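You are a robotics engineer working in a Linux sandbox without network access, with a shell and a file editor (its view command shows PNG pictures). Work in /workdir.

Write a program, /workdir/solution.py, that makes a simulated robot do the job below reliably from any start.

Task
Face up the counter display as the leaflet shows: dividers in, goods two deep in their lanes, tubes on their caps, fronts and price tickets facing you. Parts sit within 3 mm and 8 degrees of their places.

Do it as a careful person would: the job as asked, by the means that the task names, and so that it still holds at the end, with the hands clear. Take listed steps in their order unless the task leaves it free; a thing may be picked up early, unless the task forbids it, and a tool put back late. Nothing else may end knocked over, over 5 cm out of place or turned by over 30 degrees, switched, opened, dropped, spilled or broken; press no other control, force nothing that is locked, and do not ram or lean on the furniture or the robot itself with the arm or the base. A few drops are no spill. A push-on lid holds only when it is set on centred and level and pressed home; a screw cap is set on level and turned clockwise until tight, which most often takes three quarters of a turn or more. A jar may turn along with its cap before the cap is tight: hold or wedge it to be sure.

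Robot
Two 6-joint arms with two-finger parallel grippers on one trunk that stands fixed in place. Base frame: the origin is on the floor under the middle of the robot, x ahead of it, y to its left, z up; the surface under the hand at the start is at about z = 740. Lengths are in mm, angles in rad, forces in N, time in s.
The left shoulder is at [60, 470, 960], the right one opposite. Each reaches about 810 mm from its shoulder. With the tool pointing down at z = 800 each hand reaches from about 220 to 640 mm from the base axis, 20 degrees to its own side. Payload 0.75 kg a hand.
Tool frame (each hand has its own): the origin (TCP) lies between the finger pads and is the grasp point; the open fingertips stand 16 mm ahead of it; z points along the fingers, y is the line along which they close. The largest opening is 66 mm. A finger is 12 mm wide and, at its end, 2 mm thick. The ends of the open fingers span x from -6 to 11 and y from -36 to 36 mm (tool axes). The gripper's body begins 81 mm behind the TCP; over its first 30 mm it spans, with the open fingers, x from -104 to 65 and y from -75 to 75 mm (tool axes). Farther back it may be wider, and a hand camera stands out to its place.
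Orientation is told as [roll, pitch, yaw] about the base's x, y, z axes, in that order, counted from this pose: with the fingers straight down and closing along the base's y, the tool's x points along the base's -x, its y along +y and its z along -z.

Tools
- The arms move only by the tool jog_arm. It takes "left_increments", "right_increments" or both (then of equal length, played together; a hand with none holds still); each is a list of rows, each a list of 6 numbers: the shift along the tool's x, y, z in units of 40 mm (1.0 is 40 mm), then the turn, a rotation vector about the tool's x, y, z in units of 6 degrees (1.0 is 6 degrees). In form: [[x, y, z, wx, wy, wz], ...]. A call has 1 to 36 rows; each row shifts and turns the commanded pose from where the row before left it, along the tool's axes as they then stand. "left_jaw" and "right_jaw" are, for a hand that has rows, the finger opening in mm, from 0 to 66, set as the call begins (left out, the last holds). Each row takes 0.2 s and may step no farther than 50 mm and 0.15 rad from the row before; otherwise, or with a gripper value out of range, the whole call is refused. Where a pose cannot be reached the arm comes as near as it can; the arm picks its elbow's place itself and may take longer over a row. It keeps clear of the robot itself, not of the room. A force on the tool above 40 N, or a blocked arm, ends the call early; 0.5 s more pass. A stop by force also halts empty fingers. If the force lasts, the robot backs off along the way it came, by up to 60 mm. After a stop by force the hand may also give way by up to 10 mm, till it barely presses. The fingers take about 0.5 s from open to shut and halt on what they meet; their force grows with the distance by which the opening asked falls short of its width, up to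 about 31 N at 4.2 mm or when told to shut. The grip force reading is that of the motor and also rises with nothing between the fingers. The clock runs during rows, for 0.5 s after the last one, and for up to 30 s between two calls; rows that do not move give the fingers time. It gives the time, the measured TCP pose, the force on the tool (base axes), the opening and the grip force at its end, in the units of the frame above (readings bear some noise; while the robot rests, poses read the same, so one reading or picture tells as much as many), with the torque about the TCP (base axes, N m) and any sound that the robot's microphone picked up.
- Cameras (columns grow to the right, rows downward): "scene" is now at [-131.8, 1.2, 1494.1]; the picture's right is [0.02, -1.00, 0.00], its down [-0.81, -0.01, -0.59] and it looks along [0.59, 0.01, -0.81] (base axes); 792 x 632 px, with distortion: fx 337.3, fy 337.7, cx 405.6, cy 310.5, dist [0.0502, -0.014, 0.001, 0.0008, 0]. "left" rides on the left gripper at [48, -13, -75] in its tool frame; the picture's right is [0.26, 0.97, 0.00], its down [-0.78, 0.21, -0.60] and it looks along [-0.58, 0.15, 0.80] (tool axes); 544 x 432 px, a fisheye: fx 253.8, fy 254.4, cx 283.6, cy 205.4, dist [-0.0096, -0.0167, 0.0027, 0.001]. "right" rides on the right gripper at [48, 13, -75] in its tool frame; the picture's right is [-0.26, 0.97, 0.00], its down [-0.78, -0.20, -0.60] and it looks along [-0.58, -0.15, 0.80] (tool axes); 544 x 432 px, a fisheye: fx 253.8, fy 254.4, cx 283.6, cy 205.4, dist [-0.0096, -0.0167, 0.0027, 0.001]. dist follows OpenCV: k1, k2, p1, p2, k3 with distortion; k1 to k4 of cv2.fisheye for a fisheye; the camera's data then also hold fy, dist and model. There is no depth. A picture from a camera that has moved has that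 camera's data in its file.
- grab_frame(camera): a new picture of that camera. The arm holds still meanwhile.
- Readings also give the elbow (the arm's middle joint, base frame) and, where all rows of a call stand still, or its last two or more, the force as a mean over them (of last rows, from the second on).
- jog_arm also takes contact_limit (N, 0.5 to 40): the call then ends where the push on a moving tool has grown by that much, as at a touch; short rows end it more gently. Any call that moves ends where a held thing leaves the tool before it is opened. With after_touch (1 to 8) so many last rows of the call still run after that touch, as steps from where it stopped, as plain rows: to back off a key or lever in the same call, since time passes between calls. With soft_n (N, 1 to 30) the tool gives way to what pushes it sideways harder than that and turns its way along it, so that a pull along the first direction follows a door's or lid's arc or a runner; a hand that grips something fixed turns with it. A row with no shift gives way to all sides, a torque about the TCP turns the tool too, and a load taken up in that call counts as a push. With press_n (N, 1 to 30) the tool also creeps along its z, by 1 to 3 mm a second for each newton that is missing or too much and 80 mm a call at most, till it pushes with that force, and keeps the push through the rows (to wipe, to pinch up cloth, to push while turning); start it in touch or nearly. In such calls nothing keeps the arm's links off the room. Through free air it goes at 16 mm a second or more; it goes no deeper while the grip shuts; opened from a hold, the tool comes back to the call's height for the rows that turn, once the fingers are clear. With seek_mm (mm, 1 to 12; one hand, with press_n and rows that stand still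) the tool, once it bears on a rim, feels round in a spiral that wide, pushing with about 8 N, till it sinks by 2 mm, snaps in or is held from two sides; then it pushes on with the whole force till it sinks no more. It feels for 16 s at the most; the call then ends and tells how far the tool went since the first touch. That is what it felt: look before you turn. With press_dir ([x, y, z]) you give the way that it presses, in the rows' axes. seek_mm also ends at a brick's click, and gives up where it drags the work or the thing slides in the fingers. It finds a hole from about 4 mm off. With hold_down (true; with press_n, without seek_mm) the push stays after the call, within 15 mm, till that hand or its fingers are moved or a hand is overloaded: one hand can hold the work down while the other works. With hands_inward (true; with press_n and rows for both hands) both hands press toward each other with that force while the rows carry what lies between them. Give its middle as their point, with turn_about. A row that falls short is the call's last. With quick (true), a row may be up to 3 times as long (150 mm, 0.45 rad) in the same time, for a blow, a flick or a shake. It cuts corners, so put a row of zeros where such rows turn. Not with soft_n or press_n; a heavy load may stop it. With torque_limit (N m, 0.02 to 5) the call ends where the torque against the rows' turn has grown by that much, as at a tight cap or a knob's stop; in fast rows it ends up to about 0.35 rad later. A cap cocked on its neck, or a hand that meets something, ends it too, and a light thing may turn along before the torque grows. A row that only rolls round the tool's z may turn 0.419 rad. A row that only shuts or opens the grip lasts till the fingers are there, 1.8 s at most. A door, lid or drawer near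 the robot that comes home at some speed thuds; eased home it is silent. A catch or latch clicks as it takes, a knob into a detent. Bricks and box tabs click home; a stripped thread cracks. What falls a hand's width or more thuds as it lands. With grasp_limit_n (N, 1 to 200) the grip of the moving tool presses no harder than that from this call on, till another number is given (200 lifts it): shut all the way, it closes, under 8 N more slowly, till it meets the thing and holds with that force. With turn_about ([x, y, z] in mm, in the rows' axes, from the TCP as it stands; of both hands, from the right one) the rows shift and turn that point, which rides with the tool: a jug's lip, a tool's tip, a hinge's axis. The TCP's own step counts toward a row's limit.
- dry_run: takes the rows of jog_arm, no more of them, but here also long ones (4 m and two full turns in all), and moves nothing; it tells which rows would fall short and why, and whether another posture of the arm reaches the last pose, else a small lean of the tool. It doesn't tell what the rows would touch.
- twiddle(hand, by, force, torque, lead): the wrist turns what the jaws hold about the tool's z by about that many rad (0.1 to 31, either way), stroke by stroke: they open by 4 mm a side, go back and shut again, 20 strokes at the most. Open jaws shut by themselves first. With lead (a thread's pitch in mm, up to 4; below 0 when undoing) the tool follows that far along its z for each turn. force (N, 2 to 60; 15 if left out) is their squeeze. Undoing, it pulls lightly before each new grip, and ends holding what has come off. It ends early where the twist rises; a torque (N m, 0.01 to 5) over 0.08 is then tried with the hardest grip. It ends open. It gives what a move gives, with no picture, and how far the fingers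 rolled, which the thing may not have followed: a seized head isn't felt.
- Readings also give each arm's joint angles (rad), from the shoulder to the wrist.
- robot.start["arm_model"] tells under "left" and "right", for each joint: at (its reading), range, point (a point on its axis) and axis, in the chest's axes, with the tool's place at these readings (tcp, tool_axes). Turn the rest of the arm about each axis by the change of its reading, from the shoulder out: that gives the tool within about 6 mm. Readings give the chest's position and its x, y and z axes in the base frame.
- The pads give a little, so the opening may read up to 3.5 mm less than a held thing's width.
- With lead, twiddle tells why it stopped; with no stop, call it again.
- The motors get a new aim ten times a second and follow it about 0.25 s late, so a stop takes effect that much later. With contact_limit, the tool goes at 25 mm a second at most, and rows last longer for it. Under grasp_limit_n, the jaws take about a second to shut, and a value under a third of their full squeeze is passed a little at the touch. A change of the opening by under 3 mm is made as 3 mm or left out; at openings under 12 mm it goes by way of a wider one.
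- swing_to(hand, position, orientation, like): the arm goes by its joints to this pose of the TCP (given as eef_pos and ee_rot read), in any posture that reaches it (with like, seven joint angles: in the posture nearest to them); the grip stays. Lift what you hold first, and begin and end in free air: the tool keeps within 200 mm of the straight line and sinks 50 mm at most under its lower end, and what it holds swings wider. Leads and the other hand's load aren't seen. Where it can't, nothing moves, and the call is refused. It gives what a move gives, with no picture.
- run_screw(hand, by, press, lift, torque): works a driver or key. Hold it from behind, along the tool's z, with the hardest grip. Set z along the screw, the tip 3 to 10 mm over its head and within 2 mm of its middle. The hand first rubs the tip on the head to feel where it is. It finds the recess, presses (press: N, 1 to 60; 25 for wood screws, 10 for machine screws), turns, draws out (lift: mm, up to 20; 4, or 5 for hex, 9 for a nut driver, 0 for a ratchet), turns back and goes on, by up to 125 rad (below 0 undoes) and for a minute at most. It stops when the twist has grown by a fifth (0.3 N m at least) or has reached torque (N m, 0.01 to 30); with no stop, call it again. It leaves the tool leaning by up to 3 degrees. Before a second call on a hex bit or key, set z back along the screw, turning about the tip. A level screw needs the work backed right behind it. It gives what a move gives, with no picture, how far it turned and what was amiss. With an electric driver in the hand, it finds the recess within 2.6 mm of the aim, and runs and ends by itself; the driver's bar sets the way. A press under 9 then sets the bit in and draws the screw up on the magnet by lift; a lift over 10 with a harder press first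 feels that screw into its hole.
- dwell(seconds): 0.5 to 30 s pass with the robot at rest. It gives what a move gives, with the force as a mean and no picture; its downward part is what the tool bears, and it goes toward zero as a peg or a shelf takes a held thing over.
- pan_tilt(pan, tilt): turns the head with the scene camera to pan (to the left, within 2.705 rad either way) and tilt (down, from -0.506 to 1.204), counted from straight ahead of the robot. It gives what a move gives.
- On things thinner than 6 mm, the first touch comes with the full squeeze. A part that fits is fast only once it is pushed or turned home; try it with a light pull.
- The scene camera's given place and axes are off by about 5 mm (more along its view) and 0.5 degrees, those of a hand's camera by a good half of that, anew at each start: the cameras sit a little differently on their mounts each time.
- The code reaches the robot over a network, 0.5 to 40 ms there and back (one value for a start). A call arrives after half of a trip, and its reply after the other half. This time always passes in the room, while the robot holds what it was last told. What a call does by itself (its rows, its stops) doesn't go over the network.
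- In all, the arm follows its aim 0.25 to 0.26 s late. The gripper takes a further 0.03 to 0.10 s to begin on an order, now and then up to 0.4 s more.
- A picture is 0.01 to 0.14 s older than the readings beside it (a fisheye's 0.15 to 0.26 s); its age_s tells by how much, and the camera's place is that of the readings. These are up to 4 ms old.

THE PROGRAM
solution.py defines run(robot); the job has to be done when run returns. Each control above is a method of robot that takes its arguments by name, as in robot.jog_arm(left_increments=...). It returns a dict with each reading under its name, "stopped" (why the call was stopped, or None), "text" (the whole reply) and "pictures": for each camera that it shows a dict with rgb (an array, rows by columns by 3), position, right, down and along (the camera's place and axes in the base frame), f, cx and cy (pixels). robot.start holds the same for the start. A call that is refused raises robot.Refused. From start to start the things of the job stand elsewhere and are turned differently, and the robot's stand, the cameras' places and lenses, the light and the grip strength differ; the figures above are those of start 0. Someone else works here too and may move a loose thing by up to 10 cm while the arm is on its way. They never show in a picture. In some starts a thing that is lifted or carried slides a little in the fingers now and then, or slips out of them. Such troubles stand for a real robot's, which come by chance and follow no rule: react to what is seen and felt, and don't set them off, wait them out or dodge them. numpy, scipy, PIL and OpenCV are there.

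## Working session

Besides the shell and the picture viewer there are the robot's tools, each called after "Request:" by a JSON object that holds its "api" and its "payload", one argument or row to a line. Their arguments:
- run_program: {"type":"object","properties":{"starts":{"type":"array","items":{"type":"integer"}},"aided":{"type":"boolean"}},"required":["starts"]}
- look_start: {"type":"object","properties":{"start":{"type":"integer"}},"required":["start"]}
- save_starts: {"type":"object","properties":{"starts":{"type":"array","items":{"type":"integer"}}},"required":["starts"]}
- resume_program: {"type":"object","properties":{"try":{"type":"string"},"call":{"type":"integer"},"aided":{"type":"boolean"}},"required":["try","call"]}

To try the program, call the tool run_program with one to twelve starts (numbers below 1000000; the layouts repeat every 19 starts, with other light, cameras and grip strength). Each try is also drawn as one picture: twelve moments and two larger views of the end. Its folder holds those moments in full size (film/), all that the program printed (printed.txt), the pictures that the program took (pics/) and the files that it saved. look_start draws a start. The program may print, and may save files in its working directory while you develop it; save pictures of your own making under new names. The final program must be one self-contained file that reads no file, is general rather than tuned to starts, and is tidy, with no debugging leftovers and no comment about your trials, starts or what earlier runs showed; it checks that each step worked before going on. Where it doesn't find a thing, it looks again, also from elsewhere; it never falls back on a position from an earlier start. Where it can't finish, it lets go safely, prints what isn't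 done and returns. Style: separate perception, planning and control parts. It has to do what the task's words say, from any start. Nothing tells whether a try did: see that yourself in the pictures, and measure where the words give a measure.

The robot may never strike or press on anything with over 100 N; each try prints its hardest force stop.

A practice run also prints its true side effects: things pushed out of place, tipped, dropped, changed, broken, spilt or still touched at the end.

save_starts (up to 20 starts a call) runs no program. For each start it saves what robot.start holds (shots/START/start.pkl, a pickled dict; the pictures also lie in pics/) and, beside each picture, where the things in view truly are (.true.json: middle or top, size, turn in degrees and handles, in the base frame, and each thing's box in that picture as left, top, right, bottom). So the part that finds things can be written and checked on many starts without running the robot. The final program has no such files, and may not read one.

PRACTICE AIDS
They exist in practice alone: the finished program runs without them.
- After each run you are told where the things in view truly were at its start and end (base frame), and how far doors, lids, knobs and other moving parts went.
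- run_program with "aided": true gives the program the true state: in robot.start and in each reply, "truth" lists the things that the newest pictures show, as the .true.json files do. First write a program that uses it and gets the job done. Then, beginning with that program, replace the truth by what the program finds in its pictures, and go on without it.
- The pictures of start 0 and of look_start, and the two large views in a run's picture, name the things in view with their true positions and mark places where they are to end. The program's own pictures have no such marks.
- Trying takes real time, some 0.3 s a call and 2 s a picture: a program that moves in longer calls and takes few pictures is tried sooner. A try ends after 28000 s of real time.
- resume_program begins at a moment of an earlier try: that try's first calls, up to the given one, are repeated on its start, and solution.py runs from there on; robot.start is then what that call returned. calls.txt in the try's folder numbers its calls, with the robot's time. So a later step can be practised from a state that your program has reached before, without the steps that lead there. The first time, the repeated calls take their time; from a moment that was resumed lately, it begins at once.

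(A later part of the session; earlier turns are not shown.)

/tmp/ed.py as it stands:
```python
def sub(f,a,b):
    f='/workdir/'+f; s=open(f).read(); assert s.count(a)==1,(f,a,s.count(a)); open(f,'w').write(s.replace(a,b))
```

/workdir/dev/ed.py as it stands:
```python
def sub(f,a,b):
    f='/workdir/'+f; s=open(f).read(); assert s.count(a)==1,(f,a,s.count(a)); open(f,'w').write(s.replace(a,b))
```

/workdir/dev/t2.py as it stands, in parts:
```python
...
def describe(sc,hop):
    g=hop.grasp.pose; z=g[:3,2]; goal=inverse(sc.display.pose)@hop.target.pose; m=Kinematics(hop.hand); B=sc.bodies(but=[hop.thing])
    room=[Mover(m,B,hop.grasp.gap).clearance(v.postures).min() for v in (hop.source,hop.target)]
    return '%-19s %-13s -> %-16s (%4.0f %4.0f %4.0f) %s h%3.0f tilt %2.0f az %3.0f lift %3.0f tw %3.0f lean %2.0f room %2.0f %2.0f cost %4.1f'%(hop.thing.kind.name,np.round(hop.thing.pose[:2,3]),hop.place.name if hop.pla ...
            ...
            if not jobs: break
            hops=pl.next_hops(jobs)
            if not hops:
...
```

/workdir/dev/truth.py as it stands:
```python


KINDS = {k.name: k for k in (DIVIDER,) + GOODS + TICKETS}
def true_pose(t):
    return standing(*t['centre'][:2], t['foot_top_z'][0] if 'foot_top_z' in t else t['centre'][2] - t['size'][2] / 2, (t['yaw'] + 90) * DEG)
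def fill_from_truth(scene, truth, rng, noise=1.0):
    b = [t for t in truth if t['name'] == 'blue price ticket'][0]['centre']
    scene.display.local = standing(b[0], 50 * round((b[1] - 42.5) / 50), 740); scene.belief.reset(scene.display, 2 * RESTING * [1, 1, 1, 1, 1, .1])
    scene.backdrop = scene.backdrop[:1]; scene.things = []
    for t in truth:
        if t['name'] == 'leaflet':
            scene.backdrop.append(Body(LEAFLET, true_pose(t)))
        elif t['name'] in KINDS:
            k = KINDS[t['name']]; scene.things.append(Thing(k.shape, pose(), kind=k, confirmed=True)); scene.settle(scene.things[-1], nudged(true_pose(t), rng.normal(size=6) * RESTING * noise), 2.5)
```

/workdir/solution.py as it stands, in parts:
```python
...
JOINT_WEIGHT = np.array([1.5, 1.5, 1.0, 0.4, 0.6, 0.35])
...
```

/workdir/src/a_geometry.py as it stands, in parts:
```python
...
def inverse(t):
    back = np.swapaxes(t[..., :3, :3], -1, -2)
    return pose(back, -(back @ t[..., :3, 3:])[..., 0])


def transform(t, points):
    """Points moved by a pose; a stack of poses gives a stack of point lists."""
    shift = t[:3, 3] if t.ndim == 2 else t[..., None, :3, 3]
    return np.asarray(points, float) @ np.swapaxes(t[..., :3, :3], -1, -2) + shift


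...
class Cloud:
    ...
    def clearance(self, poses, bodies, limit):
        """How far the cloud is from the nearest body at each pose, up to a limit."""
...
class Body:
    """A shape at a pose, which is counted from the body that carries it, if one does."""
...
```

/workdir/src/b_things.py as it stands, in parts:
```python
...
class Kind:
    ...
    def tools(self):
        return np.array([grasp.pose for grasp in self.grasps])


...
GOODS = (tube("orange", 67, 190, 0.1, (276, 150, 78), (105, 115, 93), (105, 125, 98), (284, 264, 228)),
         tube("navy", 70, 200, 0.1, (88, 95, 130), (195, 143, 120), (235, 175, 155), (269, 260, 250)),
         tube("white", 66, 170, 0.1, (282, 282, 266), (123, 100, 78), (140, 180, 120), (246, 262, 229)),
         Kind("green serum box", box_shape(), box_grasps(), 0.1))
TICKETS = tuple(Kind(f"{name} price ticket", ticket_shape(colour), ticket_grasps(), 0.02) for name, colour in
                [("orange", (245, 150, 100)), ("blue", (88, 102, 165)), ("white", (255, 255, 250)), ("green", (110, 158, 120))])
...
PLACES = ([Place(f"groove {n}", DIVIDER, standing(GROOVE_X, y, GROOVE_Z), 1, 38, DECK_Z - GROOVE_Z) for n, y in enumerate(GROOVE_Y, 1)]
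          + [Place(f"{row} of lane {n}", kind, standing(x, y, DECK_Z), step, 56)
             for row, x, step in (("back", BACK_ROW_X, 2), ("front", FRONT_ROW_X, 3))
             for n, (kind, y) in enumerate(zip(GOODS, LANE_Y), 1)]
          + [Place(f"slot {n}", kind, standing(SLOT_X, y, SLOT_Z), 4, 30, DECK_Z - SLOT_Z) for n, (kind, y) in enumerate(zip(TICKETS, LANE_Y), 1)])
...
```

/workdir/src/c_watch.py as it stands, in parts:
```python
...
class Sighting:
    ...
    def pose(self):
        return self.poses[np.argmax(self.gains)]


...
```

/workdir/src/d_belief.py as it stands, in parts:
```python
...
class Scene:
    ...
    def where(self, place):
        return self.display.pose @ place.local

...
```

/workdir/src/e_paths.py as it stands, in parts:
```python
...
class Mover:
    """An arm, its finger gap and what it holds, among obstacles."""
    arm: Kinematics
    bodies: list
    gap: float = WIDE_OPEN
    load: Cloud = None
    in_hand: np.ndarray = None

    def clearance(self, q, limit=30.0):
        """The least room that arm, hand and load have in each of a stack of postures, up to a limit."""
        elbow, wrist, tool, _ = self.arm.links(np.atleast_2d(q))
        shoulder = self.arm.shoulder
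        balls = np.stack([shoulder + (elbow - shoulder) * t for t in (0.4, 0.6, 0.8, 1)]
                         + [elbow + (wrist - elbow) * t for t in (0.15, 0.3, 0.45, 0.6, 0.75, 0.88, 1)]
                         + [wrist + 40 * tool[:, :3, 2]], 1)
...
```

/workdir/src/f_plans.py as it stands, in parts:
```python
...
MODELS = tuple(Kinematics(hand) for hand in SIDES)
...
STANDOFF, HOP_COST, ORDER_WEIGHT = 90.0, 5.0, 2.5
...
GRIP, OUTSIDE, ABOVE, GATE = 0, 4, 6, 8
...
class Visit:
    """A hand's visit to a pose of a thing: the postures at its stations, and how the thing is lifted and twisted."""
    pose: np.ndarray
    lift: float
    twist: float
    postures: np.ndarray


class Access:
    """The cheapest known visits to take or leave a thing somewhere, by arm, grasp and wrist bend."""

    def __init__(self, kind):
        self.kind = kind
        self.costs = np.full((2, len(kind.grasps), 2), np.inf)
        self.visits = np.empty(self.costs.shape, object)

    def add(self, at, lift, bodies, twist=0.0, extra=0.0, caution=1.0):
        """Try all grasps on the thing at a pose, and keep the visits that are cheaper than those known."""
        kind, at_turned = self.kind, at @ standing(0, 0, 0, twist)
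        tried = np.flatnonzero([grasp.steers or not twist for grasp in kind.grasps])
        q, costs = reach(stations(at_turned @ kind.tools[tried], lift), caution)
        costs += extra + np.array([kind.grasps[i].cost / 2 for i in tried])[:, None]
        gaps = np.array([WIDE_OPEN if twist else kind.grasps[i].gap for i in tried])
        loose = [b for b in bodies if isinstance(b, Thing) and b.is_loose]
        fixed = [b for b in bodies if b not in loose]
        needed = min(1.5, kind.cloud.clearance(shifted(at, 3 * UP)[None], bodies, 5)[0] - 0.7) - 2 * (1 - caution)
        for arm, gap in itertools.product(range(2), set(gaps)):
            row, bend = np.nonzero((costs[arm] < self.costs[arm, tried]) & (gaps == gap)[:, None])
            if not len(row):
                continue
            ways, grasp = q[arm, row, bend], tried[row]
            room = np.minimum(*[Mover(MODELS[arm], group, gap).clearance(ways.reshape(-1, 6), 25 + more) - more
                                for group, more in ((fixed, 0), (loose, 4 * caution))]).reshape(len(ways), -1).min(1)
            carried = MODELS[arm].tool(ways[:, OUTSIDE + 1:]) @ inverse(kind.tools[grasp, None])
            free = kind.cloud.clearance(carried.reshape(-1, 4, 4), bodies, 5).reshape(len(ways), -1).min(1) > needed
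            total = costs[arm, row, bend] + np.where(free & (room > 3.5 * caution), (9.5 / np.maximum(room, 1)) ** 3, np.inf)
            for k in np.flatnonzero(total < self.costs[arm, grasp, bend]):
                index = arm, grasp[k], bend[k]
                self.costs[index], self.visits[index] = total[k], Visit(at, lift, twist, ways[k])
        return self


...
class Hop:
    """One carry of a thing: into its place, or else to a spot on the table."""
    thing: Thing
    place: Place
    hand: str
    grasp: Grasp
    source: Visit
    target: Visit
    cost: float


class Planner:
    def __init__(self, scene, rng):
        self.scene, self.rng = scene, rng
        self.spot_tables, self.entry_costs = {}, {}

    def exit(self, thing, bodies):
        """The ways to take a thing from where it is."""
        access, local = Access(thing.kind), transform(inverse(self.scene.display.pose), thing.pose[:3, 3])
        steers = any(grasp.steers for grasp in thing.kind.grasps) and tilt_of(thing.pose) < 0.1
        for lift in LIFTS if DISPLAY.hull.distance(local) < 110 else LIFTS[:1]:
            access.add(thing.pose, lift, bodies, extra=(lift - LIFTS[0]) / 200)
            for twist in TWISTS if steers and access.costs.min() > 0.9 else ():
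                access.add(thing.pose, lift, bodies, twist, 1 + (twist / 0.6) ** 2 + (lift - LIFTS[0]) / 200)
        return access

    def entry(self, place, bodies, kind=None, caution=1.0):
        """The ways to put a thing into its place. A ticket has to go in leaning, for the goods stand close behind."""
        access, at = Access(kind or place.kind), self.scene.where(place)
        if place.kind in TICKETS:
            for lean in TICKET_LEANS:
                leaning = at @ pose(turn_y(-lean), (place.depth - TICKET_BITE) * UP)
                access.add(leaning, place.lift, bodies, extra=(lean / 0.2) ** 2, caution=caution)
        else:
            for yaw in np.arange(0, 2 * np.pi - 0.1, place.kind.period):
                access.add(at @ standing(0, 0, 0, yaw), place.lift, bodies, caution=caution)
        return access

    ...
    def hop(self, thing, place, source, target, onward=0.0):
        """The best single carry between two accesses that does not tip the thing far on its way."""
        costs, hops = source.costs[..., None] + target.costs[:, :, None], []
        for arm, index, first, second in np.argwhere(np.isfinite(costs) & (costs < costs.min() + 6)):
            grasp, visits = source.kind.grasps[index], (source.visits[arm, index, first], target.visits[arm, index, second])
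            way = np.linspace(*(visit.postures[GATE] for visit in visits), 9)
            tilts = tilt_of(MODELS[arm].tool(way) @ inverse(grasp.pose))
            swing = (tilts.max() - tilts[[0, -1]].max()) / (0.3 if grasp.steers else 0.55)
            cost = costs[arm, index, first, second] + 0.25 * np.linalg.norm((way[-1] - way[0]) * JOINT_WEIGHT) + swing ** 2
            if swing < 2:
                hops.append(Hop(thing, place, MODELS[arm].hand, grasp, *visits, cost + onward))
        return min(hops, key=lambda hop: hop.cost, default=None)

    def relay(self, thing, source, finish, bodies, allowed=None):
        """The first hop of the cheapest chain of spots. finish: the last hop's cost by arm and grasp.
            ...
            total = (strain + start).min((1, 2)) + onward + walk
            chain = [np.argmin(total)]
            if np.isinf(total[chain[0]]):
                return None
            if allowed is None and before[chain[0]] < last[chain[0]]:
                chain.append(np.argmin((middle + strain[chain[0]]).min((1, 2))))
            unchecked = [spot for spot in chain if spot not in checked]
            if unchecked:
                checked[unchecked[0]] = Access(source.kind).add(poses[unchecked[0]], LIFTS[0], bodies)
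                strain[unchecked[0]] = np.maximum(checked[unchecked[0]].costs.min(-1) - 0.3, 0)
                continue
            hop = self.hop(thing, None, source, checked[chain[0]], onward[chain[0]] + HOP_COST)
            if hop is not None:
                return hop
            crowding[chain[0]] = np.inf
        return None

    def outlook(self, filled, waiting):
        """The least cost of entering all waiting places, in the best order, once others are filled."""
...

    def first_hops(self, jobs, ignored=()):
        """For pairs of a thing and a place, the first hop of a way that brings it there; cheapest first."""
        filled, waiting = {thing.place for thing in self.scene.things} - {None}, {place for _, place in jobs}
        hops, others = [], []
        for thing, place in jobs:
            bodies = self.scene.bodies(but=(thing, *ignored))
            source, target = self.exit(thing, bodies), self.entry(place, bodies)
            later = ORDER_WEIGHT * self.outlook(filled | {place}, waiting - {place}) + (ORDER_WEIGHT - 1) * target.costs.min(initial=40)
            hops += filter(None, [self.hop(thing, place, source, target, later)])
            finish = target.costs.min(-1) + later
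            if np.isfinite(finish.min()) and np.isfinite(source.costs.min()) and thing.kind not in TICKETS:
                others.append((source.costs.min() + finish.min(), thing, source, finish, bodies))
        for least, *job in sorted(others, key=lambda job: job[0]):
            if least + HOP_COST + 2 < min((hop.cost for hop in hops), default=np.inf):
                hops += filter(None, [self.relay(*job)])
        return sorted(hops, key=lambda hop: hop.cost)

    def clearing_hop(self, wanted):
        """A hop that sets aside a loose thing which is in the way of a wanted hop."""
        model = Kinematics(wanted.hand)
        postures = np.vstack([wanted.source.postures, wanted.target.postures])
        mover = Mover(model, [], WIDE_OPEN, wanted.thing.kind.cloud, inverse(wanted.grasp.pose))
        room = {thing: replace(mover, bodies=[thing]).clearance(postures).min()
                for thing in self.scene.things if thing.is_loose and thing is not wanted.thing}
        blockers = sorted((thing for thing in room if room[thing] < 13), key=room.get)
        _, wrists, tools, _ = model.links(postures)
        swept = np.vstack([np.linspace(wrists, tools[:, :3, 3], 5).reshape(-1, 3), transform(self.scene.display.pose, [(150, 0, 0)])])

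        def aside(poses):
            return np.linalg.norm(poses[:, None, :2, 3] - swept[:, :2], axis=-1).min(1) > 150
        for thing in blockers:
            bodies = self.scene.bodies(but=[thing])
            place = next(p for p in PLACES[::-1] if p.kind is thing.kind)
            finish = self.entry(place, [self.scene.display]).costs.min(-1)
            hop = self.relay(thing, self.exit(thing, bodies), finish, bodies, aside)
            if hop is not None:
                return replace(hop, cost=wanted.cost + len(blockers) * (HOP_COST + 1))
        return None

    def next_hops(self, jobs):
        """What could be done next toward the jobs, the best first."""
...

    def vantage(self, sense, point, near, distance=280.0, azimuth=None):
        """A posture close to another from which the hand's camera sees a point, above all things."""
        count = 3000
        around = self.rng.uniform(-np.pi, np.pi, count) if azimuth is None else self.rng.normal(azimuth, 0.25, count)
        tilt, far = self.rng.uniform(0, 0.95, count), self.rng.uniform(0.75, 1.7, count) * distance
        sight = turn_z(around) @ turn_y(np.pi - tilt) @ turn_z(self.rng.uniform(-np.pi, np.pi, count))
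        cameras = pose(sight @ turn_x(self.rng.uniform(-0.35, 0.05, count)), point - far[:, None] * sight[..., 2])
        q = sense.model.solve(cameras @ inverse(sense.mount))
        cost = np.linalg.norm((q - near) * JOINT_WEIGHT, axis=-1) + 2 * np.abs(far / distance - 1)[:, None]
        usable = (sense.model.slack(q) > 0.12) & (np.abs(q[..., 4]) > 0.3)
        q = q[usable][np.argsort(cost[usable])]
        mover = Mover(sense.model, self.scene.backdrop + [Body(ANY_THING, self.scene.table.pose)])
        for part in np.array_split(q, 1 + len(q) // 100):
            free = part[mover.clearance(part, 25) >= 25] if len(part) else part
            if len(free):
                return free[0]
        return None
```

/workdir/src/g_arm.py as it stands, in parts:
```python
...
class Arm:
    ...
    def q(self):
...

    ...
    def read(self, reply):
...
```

```bash
cd /workdir/dev; (V=1 OMP_NUM_THREADS=1 python t2.py 11 > /tmp/a.txt 2>&1 & V=1 OMP_NUM_THREADS=1 python t2.py 13 > /tmp/b.txt 2>&1; wait); grep -h -B7 -A3 "30  4 cost" /tmp/a.txt /tmp/b.txt | cut -c1-220
```

```text
   lane divider        [ 342. -208.] -> groove 2         ( 168    0  180) r h 47 tilt 30 az 180 lift  30 tw   0 lean  0 room 24 22 cost  2.1 0.3s 1 2 0.1s
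   white tube          [ 392. -356.] -> back of lane 3   ( 194  -40    0) r h 92 tilt 56 az  60 lift  30 tw   0 lean  0 room 30 13 cost 10.3 2.6s 2 2 1.0s
   navy tube           [610. 342.]   -> spot             ( 227  454  -42) l h194 tilt 62 az  90 lift  30 tw   0 lean  0 room 30 30 cost 15.5 3.3s 1 1 0.1s
   navy tube           [635. 404.]   -> back of lane 2   ( 194   40    0) l h 92 tilt 68 az 165 lift  30 tw   0 lean  0 room 30  7 cost  9.5 1.3s 2 2 0.5s
   orange tube         [545. 149.]   -> spot             ( 160  403  -46) l h191 tilt 25 az  90 lift  30 tw   0 lean  0 room 30 30 cost 11.4 4.0s 1 2 0.1s
   orange tube         [568. 353.]   -> back of lane 1   ( 194  120    0) l h 92 tilt 75 az 135 lift  30 tw   0 lean  0 room 14 14 cost  5.8 0.5s 2 2 0.4s
   green serum box     [ 525. -450.] -> spot             (  90 -381   77) r h116 tilt  0 az   0 lift  30 tw   0 lean  0 room 30 30 cost 48.1 0.5s 1 1 0.1s
   green serum box     [ 498. -431.] -> back of lane 4   ( 194 -120    0) r h116 tilt 74 az   0 lift  30 tw   0 lean  0 room 30  4 cost 44.2 0.3s 2 3 0.8s
      green serum box [ 498. -431.] 77 back of lane 4  | src [ inf 0.15] tgt [  inf 17.01] | src [ inf 0.14] tgt [ inf 0.33] | src [ inf 0.14] tgt [ inf 0.24]
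      green serum box [445. 375.] 141 back of lane 4  | src [0.15  inf] tgt [  inf 17.01] | src [0.15  inf] tgt [ inf 0.33] | src [0.15  inf] tgt [ inf 0.24]
   green serum box     [445. 375.]   -> spot             ( -59  258   84) l h116 tilt 12 az   0 lift  30 tw   0 lean  0 room 30 30 cost 15.1 2.9s 1 1 0.1s
--
   lane divider        [ 396. -241.] -> groove 3         ( 168  -80    0) r h 47 tilt 42 az   0 lift  30 tw   0 lean  0 room 30 21 cost  2.3 0.5s 1 2 0.1s
   navy tube           [583. 269.]   -> back of lane 2   ( 194   40    0) l h 92 tilt 62 az   0 lift  30 tw   0 lean  0 room 16 19 cost  8.2 3.1s 1 2 0.2s
   orange tube         [526. 473.]   -> spot             (  90  373  -18) l h191 tilt  0 az  90 lift  30 tw   0 lean  0 room 30 30 cost 13.4 2.7s 2 1 0.1s
   orange tube         [498. 423.]   -> back of lane 1   ( 194  120    0) l h 92 tilt 68 az 120 lift  30 tw   0 lean  0 room 23 15 cost  7.7 1.2s 2 2 0.2s
   white tube          [ 496. -311.] -> spot             (  22 -459   42) r h171 tilt  0 az  90 lift  30 tw   0 lean  0 room 30 30 cost 14.4 20.2s 1 1 0.1s
   white tube          [ 430. -409.] -> back of lane 3   ( 194  -40    0) r h 92 tilt 56 az  30 lift  30 tw   0 lean  0 room 28  9 cost  9.4 0.7s 2 3 0.4s
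   green serum box     [ 538. -462.] -> spot             (  95 -483   60) r h116 tilt  0 az 180 lift  30 tw   0 lean  0 room 30 30 cost 48.2 1.5s 2 1 0.1s
   green serum box     [ 503. -433.] -> back of lane 4   ( 194 -120    0) r h116 tilt 74 az   0 lift  30 tw   0 lean  0 room 30  4 cost 44.1 0.3s 2 3 0.4s
      green serum box [ 503. -433.] 60 back of lane 4  | src [ inf 0.15] tgt [  inf 17.02] | src [ inf 0.15] tgt [ inf 0.75] | src [ inf 0.15] tgt [ inf 0.25]
      green serum box [346. 481.] -59 back of lane 4  | src [0.17  inf] tgt [  inf 17.02] | src [0.17  inf] tgt [ inf 0.75] | src [0.17  inf] tgt [ inf 0.25]
   green serum box     [346. 481.]   -> spot             ( -73   77   91) l h116 tilt  0 az   0 lift  30 tw   0 lean  0 room 30 30 cost 13.7 2.7s 1 1 0.1s
```

```bash
cd /workdir && python - <<'EOF'
exec(open('/workdir/dev/ed.py').read()); f='src/f_plans.py'
s=open('/workdir/'+f).read()
a=s.index("    def first_hops("); b=s.index("    def vantage(")
s=s[:a]+'''    def first_hops(self, jobs, ignored=()):
        """For pairs of a thing and a place, the first hop of a way that brings it there; cheapest first."""
        filled, waiting = {thing.place for thing in self.scene.things} - {None}, {place for _, place in jobs}
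        hops, others = [], []
        for thing, place in jobs:
            bodies = self.scene.bodies(but=(thing, *ignored))
            source, target = self.exit(thing, bodies), self.entry(place, bodies)
            if np.isinf(source.least + target.least):
                continue
            later = ORDER_WEIGHT * self.outlook(filled | {place}, waiting - {place}) + (ORDER_WEIGHT - 1) * target.least
            hops += filter(None, [self.hop(thing, place, source, target, later)])
            if thing.kind not in TICKETS:
                others.append((source.least + target.least + later, thing, source, target, later, bodies))
        for least, thing, source, target, later, bodies in sorted(others, key=lambda job: job[0]):
            if least + HOP_COST + 2 < min((hop.cost for hop in hops), default=np.inf):
                hop = self.relay(thing, source, target.costs.min(-1) + later, bodies)
                hops += [replace(hop, ahead=target.best)] if hop else []
        return sorted(hops, key=lambda hop: hop.cost)

    def aside(self, thing, keep_off):
        """A hop that sets a thing down in the open, well away from some points."""
        bodies = self.scene.bodies(but=[thing])
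        place = next(p for p in PLACES[::-1] if p.kind is thing.kind)

        def allowed(poses):
            x, y, _ = transform(inverse(self.scene.display.pose), poses[:, :3, 3]).T
            apart = np.linalg.norm(poses[:, None, :2, 3] - keep_off[:, :2], axis=-1).min(1)
            return (apart > 150) & ((x < 0) | (np.abs(y) > 300))
        return self.relay(thing, self.exit(thing, bodies), self.entry(place, [self.scene.display]).costs.min(-1), bodies, allowed)

    def clearing_hop(self, wanted):
        """A hop that sets aside a loose thing which is in the way of a wanted hop, or of the one after it."""
        visits = [visit for visit in (wanted.source, wanted.target, wanted.ahead) if visit]
        room = {thing: min(Mover(visit.arm, [thing]).clearance(visit.postures).min() for visit in visits)
                for thing in self.scene.things if thing.is_loose and thing is not wanted.thing}
        blockers = sorted((thing for thing in room if room[thing] < 13), key=room.get)
        links = [visit.arm.links(visit.postures) for visit in visits]
        swept = np.vstack([np.linspace(wrists, tools[:, :3, 3], 5).reshape(-1, 3) for _, wrists, tools, _ in links])
        hop = next(filter(None, (self.aside(thing, swept) for thing in blockers)), None)
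        return hop and replace(hop, cost=wanted.cost + len(blockers) * (HOP_COST + 1))

    def shut_in(self):
        """The loose goods that would be hard to take once the rows are filled."""
        scene = self.scene
        bare = [scene.display, scene.table, *scene.backdrop]
        rows = [Body(place.kind.shape, scene.where(place)) for place in PLACES if place.kind in GOODS]
        near = [thing for thing in scene.things if thing.is_loose and thing.kind in GOODS
                and np.linalg.norm(transform(inverse(scene.display.pose), thing.pose[:3, 3]) - (200, 0, 0)) < 290]
        return [thing for thing in near if self.exit(thing, bare + rows).least > self.exit(thing, bare).least + 4]

    def next_hop(self, jobs):
        """The best next move toward the jobs; None if nothing can be done."""
        hops = self.first_hops(jobs)
        best = hops[0].cost if hops else np.inf
        if jobs[0][1].step == 2:
            for thing in self.shut_in():
                own = self.first_hops([job for job in jobs if job[0] is thing]) if False else [hop for hop in hops if hop.thing is thing]
                hop = own[0] if own and own[0].cost < best + HOP_COST else self.aside(thing, thing.pose[None, :3, 3])
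                if hop is not None:
                    return hop
        filled = {thing.place for thing in self.scene.things} - {None}
        if best > ORDER_WEIGHT * self.outlook(filled, {place for _, place in jobs}) + HOP_COST + 3:
            for wanted in self.first_hops(jobs, [thing for thing in self.scene.things if thing.is_loose])[:3]:
                if wanted.cost + HOP_COST + 1 < min((hop.cost for hop in hops), default=np.inf):
                    hops += filter(None, [self.clearing_hop(wanted)])
        return min(hops, key=lambda hop: hop.cost, default=None)

'''.replace("self.first_hops([job for job in jobs if job[0] is thing]) if False else ","")+s[b:]
open('/workdir/'+f,'w').write(s)
sub(f,'''    pose: np.ndarray
    lift: float
    twist: float
''','''    arm: Kinematics
    pose: np.ndarray
    lift: float
    twist: float
''')
sub(f,"Visit(at, lift, twist, ways[k])","Visit(MODELS[arm], at, lift, twist, ways[k])")
sub(f,'''    def __init__(self, kind):
        self.kind = kind
        self.costs = np.full((2, len(kind.grasps), 2), np.inf)
        self.visits = np.empty(self.costs.shape, object)
''','''    def __init__(self, kind, shunned=()):
        self.kind, self.shunned = kind, shunned
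        self.costs = np.full((2, len(kind.grasps), 2), np.inf)
        self.visits = np.empty(self.costs.shape, object)

    @property
    def least(self):
        return self.costs.min()

    @property
    def best(self):
        return self.visits.flat[np.argmin(self.costs)]
''')
sub(f,'''        gaps = np.array(''','''        for visit in self.shunned:
            arm = MODELS.index(visit.arm)
            apart = np.linalg.norm((q[arm, :, :, GRIP] - visit.postures[GRIP]) * JOINT_WEIGHT, axis=-1)
            costs[arm] += 4 * np.exp(-np.nan_to_num(apart / 0.25) ** 2)
        gaps = np.array(''')
sub(f,'''    """The cheapest known visits to take or leave a thing somewhere, by arm, grasp and wrist bend."""
''','''    """The cheapest known visits to take or leave a thing somewhere, by arm, grasp and wrist bend.

    Visits that are much like a shunned one cost more.
    """
''')
sub(f,'''    """One carry of a thing: into its place, or else to a spot on the table."""
    thing: Thing
    place: Place
    hand: str
''','''    """One carry of a thing: into its place, or else to a spot on the table, with a visit to the place ahead."""
    thing: Thing
    place: Place
''')
sub(f,'''    cost: float


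class Planner''','''    cost: float
    ahead: Visit = None


class Planner''')
sub(f,"Hop(thing, place, MODELS[arm].hand, grasp,","Hop(thing, place, grasp,")
sub(f,"self.spot_tables, self.entry_costs = {}, {}","self.spot_tables, self.entry_costs, self.shunned = {}, {}, []")
sub(f,"access, local = Access(thing.kind),","access, local = Access(thing.kind, self.shunned),")
sub(f,"Access(kind or place.kind),","Access(kind or place.kind, self.shunned),")
sub(f,"Access(source.kind).add(poses","Access(source.kind, self.shunned).add(poses")
sub(f,"steers and access.costs.min() > 0.9","steers and access.least > 0.9")
s=open('/workdir/dev/t2.py').read()
s=s.replace("hop.hand","hop.source.arm.hand").replace("h.hand","h.source.arm.hand").replace("hops=pl.next_hops(jobs)","hops=[h for h in [pl.next_hop(jobs)] if h]")
open('/workdir/dev/t2.py','w').write(s)
EOF
cd dev; (OMP_NUM_THREADS=1 python t2.py 0 1 2 3 4 5 6 7 9 > /tmp/a.txt 2>&1 & OMP_NUM_THREADS=1 python t2.py 8 10 11 12 13 14 15 16 17 18 > /tmp/b.txt 2>&1; wait); cat /tmp/a.txt /tmp/b.txt | sed -z 's/\nhops/ hops/g' | cut -c1-190
```

```text
start 0 15 [408. -50.] hops 20 35s
start 1 15 [408.   0.]
   orange tube         [ 713. -161.] -> spot             ( -67   15   94) r h184 tilt 62 az  90 lift  30 tw -50 lean  0 room 30 30 cost 14.1 1.1s 1 2 0.2s hops 22 48s
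start 2 15 [ 358. -150.]
   orange tube         [ 446. -473.] -> front of lane 1  ( 137  120    0) r h 92 tilt 68 az 165 lift  30 tw   0 lean  0 room 30  7 cost  7.2 1.1s 2 4 2.0s hops 20 49s
start 3 15 [358. 100.] hops 19 47s
start 4 15 [358. 100.]
   white tube          [625.   0.]   -> spot             ( -32 -269 -121) l h164 tilt 62 az  90 lift 112 tw -18 lean  0 room 23 24 cost 11.7 8.4s 2 2 0.1s hops 20 53s
start 5 15 [ 408. -150.]
   navy tube           [ 628. -425.] -> back of lane 2   ( 194   40    0) r h 92 tilt 68 az 165 lift  30 tw   0 lean  0 room 30  7 cost 10.0 2.8s 2 3 0.6s
   orange tube         [ 687. -306.] -> front of lane 1  ( 137  120    0) r h184 tilt 50 az  90 lift 112 tw  35 lean  0 room 23 14 cost  9.0 1.3s 2 3 0.3s hops 21 58s
start 6 15 [ 408. -100.] hops 21 39s
start 7 15 [ 358. -300.]
   navy tube           [ 618. -336.] -> spot             ( 111  270  102) r h201 tilt 25 az  90 lift 112 tw   0 lean  0 room 27 30 cost 14.0 27.1s 2 2 0.2s
   orange tube         [ 667. -560.] -> spot             ( -71  -38 -162) r h 92 tilt 68 az  75 lift  30 tw   0 lean  0 room 30 25 cost 10.7 8.7s NOROUTE 2 5.5s hops 20 107s
start 9 15 [ 358. -100.]
   white tube          [ 562. -376.] -> back of lane 3   ( 194  -40    0) r h 92 tilt 62 az  15 lift  30 tw   0 lean  0 room 20  7 cost  5.8 1.9s 2 2 0.3s hops 19 44s
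start 8 15 [408. -50.]
   navy tube           [674.  74.]   -> spot             ( 179  436  -48) l h194 tilt 74 az  90 lift 112 tw  18 lean  0 room 30 19 cost  9.8 7.5s 1 3 0.5s hops 22 47s
start 10 15 [408. -50.] hops 21 37s
start 11 15 [408. -50.]
   navy tube           [635. 404.]   -> back of lane 2   ( 194   40    0) l h 92 tilt 68 az 165 lift  30 tw   0 lean  0 room 30  7 cost  9.5 2.1s 2 2 0.5s hops 24 44s
start 12 15 [ 358. -100.]
   navy tube           [ 614. -267.] -> spot             ( 277 -306  -37) r h201 tilt 25 az  90 lift 112 tw   0 lean  0 room 30 30 cost  7.9 3.6s 1 1 0.0s hops 20 45s
start 13 15 [408.  50.]
   lane divider        [455. 200.]   -> groove 2         ( 168    0    0) l h 47 tilt 30 az   0 lift  30 tw   0 lean  0 room  7 22 cost  6.5 1.2s 1 2 0.1s hops 23 66s
start 14 15 [358. 100.]
   orange tube         [353. 437.]   -> back of lane 1   ( 194  120    0) l h 92 tilt 56 az 165 lift  30 tw   0 lean  0 room 21  7 cost  6.8 0.8s 2 2 0.3s hops 20 42s
start 15 15 [358. 100.]
   lane divider        [407.  74.]   -> groove 3         ( 168  -80  180) l h 47 tilt 20 az   0 lift  30 tw   0 lean  0 room  7 19 cost  5.0 0.3s 1 1 0.0s
   white tube          [638.  -2.]   -> spot             ( 262 -394   67) r h164 tilt 62 az  90 lift 112 tw -50 lean  0 room 30 22 cost 12.2 6.8s 1 2 0.2s hops 21 54s
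start 16 15 [358. 100.] hops 22 48s
start 17 15 [358. 100.] hops 20 39s
start 18 15 [ 358. -150.] hops 18 38s
```

```bash
cd /workdir && wc -l src/*.py dev/*.py && cat src/a_geometry.py
```

```text
   265 src/a_geometry.py
   126 src/b_models.py
   253 src/b_things.py
   250 src/c_vision.py
   106 src/c_watch.py
   208 src/d_belief.py
   111 src/d_finder.py
    91 src/e_paths.py
   292 src/f_plans.py
   175 src/g_arm.py
   120 src/h_skills.py
    10 dev/an3.py
     9 dev/an4.py
     7 dev/an5.py
    28 dev/ba.py
    36 dev/ba0.py
    32 dev/ba_b.py
    15 dev/ba_d.py
    15 dev/ba_f.py
    19 dev/ba_t.py
    17 dev/chk.py
    22 dev/cmds.py
    25 dev/cs.py
    23 dev/cs2.py
    36 dev/dba.py
    17 dev/e1.py
    19 dev/e10.py
    26 dev/e2.py
    35 dev/e3.py
    64 dev/e4.py
    22 dev/e5.py
    26 dev/e6.py
    19 dev/e7.py
    22 dev/e8.py
    36 dev/e9.py
     2 dev/ed.py
    35 dev/err1.py
    42 dev/err2.py
    29 dev/fake.py
    35 dev/intr.py
    17 dev/lag.py
    23 dev/lag2.py
    15 dev/lf.py
    73 dev/lib.py
   109 dev/mdl.py
    12 dev/plate.py
     1 dev/q.py
    22 dev/rec.py
    15 dev/rect_hand.py
     8 dev/rs.py
    28 dev/s1.py
    24 dev/s2.py
    31 dev/s3.py
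    18 dev/s4.py
    35 dev/spy.py
    10 dev/st1.py
    10 dev/st2.py
    22 dev/st3.py
    11 dev/st4.py
     8 dev/st5.py
    10 dev/st6.py
    13 dev/sup.py
     9 dev/t1.py
    39 dev/t2.py
    11 dev/t3.py
    19 dev/t4.py
    14 dev/truth.py
    18 dev/unwrap.py
   143 dev/xlib.py
  3488 total
"""Face up the counter display: dividers, back row, front row, price tickets.

Parts of this file: geometry, models, perception, planning, control, the job.
Lengths are in mm, angles in rad; poses are 4 x 4 matrices in the base frame.
"""
import itertools
from dataclasses import dataclass, replace
from functools import cached_property, lru_cache, partial

import cv2
import numpy as np
from scipy.sparse.csgraph import dijkstra
from scipy.spatial import ConvexHull
from scipy.spatial.transform import Rotation

# ======================================================================
# Geometry
# ======================================================================

DEG = np.pi / 180
UP = np.array([0.0, 0.0, 1.0])
TOOL_DOWN = np.diag([-1.0, 1.0, -1.0])


def pose(rotation=None, position=(0, 0, 0)):
    rotation = np.eye(3) if rotation is None else rotation
    out = np.zeros(np.broadcast_shapes(np.shape(rotation)[:-2], np.shape(position)[:-1]) + (4, 4))
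    out[..., :3, :3], out[..., :3, 3], out[..., 3, 3] = rotation, position, 1
    return out


def inverse(t):
    back = np.swapaxes(t[..., :3, :3], -1, -2)
    return pose(back, -(back @ t[..., :3, 3:])[..., 0])


def transform(t, points):
    """Points moved by a pose; a stack of poses gives a stack of point lists."""
    shift = t[:3, 3] if t.ndim == 2 else t[..., None, :3, 3]
    return np.asarray(points, float) @ np.swapaxes(t[..., :3, :3], -1, -2) + shift


def shifted(t, offset):
    return pose(t[..., :3, :3], t[..., :3, 3] + offset)


def unit(v):
    v = np.asarray(v, float)
    return v / (np.linalg.norm(v, axis=-1, keepdims=True) + 1e-12)


def turn(vector):
    return cv2.Rodrigues(np.array(vector, float))[0]


def turn_vector(rotation):
    return Rotation.from_matrix(rotation).as_rotvec()


def turn_about(axis, angle):
    i, j = (axis + 1) % 3, (axis + 2) % 3
    out = np.zeros(np.shape(angle) + (3, 3))
    out[..., axis, axis] = 1
    out[..., i, i] = out[..., j, j] = np.cos(angle)
    out[..., j, i] = np.sin(angle)
    out[..., i, j] = -out[..., j, i]
    return out


turn_x, turn_y, turn_z = (partial(turn_about, axis) for axis in range(3))


def nudged(t, step, pivot=None):
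    """The pose shifted by step[:3] and turned by step[3:] about a pivot, all in base axes."""
    pivot = t[:3, 3] if pivot is None else pivot
    rotation = turn(step[3:])
    return pose(rotation @ t[:3, :3], pivot + rotation @ (t[:3, 3] - pivot) + step[:3])


def difference(a, b):
    """The step that nudges pose b onto pose a."""
    return np.r_[a[:3, 3] - b[:3, 3], turn_vector(a[:3, :3] @ b[:3, :3].T)]


def between(a, b, count):
    """Poses along the straight way from a to b, without a itself."""
    step = difference(b, a)
    return np.array([nudged(a, step * k / count) for k in range(1, count + 1)])


def standing(x, y, z, yaw=0.0):
    return pose(turn_z(yaw), np.stack(np.broadcast_arrays(x, y, z), -1))


def yaw_of(t):
    return np.arctan2(t[..., 1, 0] - t[..., 0, 1], t[..., 0, 0] + t[..., 1, 1])


def tilt_of(t):
    return np.arccos(np.clip(t[..., 2, 2], -1, 1))


def wrap(angle, period=2 * np.pi):
    return (angle + period / 2) % period - period / 2


def corners(xs, ys, zs):
    return np.array(list(itertools.product(xs, ys, zs)), float)


class Solid:
    """A convex piece of a model: its corners, face planes, edges and colour."""

    def __init__(self, points, colour=(0, 0, 0), tracked=True):
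        self.points = np.asarray(points, float)
        self.colour = colour
        self.tracked = tracked
        hull = ConvexHull(self.points)
        self.planes = np.unique(np.round(hull.equations, 6), axis=0)
        face, slot = np.nonzero(hull.neighbors > np.arange(len(hull.simplices))[:, None])
        sides = np.stack([hull.equations[face], hull.equations[hull.neighbors[face, slot]]], 1)
        bend = np.sum(sides[:, 0, :3] * sides[:, 1, :3], 1)
        real = bend < 1 - 1e-8
        self.edges = hull.simplices[face[:, None], (slot[:, None] + [1, 2]) % 3][real]
        self.sides = sides[real]
        self.sharp = bend[real] < 0.75

    def outline(self, eye):
        """The edges that bound or crease the solid as seen from a point."""
        facing = self.sides[..., :3] @ eye + self.sides[..., 3] > 0
        return self.edges[(facing[:, 0] != facing[:, 1]) | (self.sharp & facing[:, 0])]

    def surface(self, spacing):
        """Points on the corners, edges and faces, about so far apart."""
        found = [self.points]
        for a, b in self.points[self.edges]:
            found.append(np.linspace(a, b, int(np.linalg.norm(b - a) / spacing) + 2))
        for a, b, c in self.points[ConvexHull(self.points).simplices]:
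            count = int(2 * max(np.linalg.norm(b - a), np.linalg.norm(c - a)) / spacing) + 1
            u, v = np.mgrid[:count + 1, :count + 1].reshape(2, -1, 1) / count
            found.append((a + u * (b - a) + v * (c - a))[(u + v)[:, 0] <= 1])
        found = np.vstack(found)
        _, first = np.unique(np.floor(found / spacing), axis=0, return_index=True)
        return np.vstack([self.points, found[first[first >= len(self.points)]]])


def block(xs, ys, zs, *looks):
    return Solid(corners(xs, ys, zs), *looks)


class Shape:
    """A rigid model: convex solids, outlines printed on them, and a plainer hull for clearance tests.

    A motley shape bears prints that the model leaves out.
    """

    def __init__(self, solids, hull=None, marks=(), motley=False):
        self.solids, self.motley = solids, motley
        self.marks = np.concatenate([np.stack([m[:-1], m[1:]], 1) for m in marks] + [np.zeros((0, 2, 3))])
        self.hull = Shape(hull) if hull else self
        self.planes = np.vstack([s.planes for s in solids])
        self.starts = np.cumsum([0] + [len(s.planes) for s in solids[:-1]])
        self.points = np.vstack([s.points for s in solids])
        self.centre = (self.points.min(0) + self.points.max(0)) / 2
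        self.radius = np.linalg.norm(self.points - self.centre, axis=1).max()

    @cached_property
    def swatches(self):
        """Points strewn evenly over the outside in no order, their normals and colours, and the whole area."""
        rng, count = np.random.default_rng(0), 3000
        faces = [(solid, solid.points[corner], plane[:3]) for solid in self.solids
                 for hull in [ConvexHull(solid.points)] for corner, plane in zip(hull.simplices, hull.equations)]
        areas = np.array([np.linalg.norm(np.cross(b - a, c - a)) / 2 for _, (a, b, c), _ in faces])
        found = []
        for index in rng.choice(len(faces), count, p=areas / areas.sum()):
            solid, triangle, normal = faces[index]
            point = rng.dirichlet(np.ones(3)) @ triangle
            found.append([point, normal, solid.colour(point[None])[0] if callable(solid.colour) else solid.colour])
        found = np.array(found, np.float32)
        found = found[self.distance(found[:, 0] + 0.3 * found[:, 1]) > 0]
        return found[:, 0], found[:, 1], found[:, 2], areas.sum() * len(found) / count

    def distance(self, points):
        """A lower bound of each point's distance from the shape; negative inside."""
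        heights = self.planes[:, :3] @ points.reshape(-1, 3).T + self.planes[:, 3:]
        each = [heights[start:start + len(s.planes)].max(0) for s, start in zip(self.solids, self.starts)]
        return np.min(each, 0).reshape(points.shape[:-1])

    def cast(self, eye, rays):
        """Depth, colour and normal where unit rays from a point first meet the shape."""
        count = len(rays)
        depth, colour, normal = np.full(count, np.inf), np.zeros((count, 3)), np.zeros((count, 3))
        offset = self.centre - eye
        near = np.flatnonzero(offset @ offset - (rays @ offset) ** 2 < self.radius ** 2)
        if not len(near):
            return depth, colour, normal
        slope = (self.planes[:, :3] @ rays[near].T + 1e-9).astype(np.float32)
        height = (self.planes[:, :3] @ eye + self.planes[:, 3]).astype(np.float32)
        reach = -height[:, None] / slope
        entering = np.where(slope < 0, reach, -np.inf)
        leaving = np.where(slope > 0, reach, np.inf)
        for solid, start in zip(self.solids, self.starts):
            rows = slice(start, start + len(solid.planes))
            entry = entering[rows].max(0)
            hit = (entry > 0) & (entry < leaving[rows].min(0)) & (entry < depth[near])
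            if hit.any():
                index = near[hit]
                depth[index] = entry[hit]
                normal[index] = solid.planes[entering[rows][:, hit].argmax(0), :3]
                colour[index] = (solid.colour(eye + rays[index] * depth[index, None])
                                 if callable(solid.colour) else solid.colour)
        return depth, colour, normal


class Cloud:
    """Surface points in small clusters, for quick clearance tests."""

    def __init__(self, points, size=24):
        waiting, clusters = [points], []
        while waiting:
            part = waiting.pop()
            if len(part) <= size:
                clusters.append(np.resize(part, (size, 3)))
            else:
                part = part[np.argsort(part[:, np.ptp(part, axis=0).argmax()])]
                waiting += np.split(part, [size * max(1, round(len(part) / size / 2))])
        self.points = np.array(clusters)
        self.centres = (self.points.min(1) + self.points.max(1)) / 2
        self.radii = np.linalg.norm(self.points - self.centres[:, None], axis=2).max(1)

    def clearance(self, poses, bodies, limit):
        """How far the cloud is from the nearest body at each pose, up to a limit."""
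        centres, least = transform(poses, self.centres), np.full(len(poses), float(limit))
        for body in bodies:
            shape, back = body.shape.hull, inverse(body.pose)
            offset = centres - transform(body.pose, shape.centre)
            at, cluster = np.nonzero(np.sum(offset ** 2, -1) < (shape.radius + self.radii + limit) ** 2)
            near = shape.distance(transform(back, centres[at, cluster])) < self.radii[cluster] + limit
            at, cluster = at[near], cluster[near]
            if len(at):
                np.minimum.at(least, at, shape.distance(transform(back @ poses[at], self.points[cluster])).min(1))
        return least


@dataclass(eq=False)
class Body:
    """A shape at a pose, which is counted from the body that carries it, if one does."""
    shape: Shape
    local: np.ndarray
    carrier: "Body" = None

    @property
    def pose(self):
        return self.local if self.carrier is None else self.carrier.pose @ self.local

    @property
    def centre(self):
        return transform(self.pose, self.shape.centre)

    def nudge(self, step):
        self.local = nudged(self.local, step)

    def hand_over(self, carrier):
        self.local = self.pose if carrier is None else inverse(carrier.pose) @ self.pose
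        self.carrier = carrier
```

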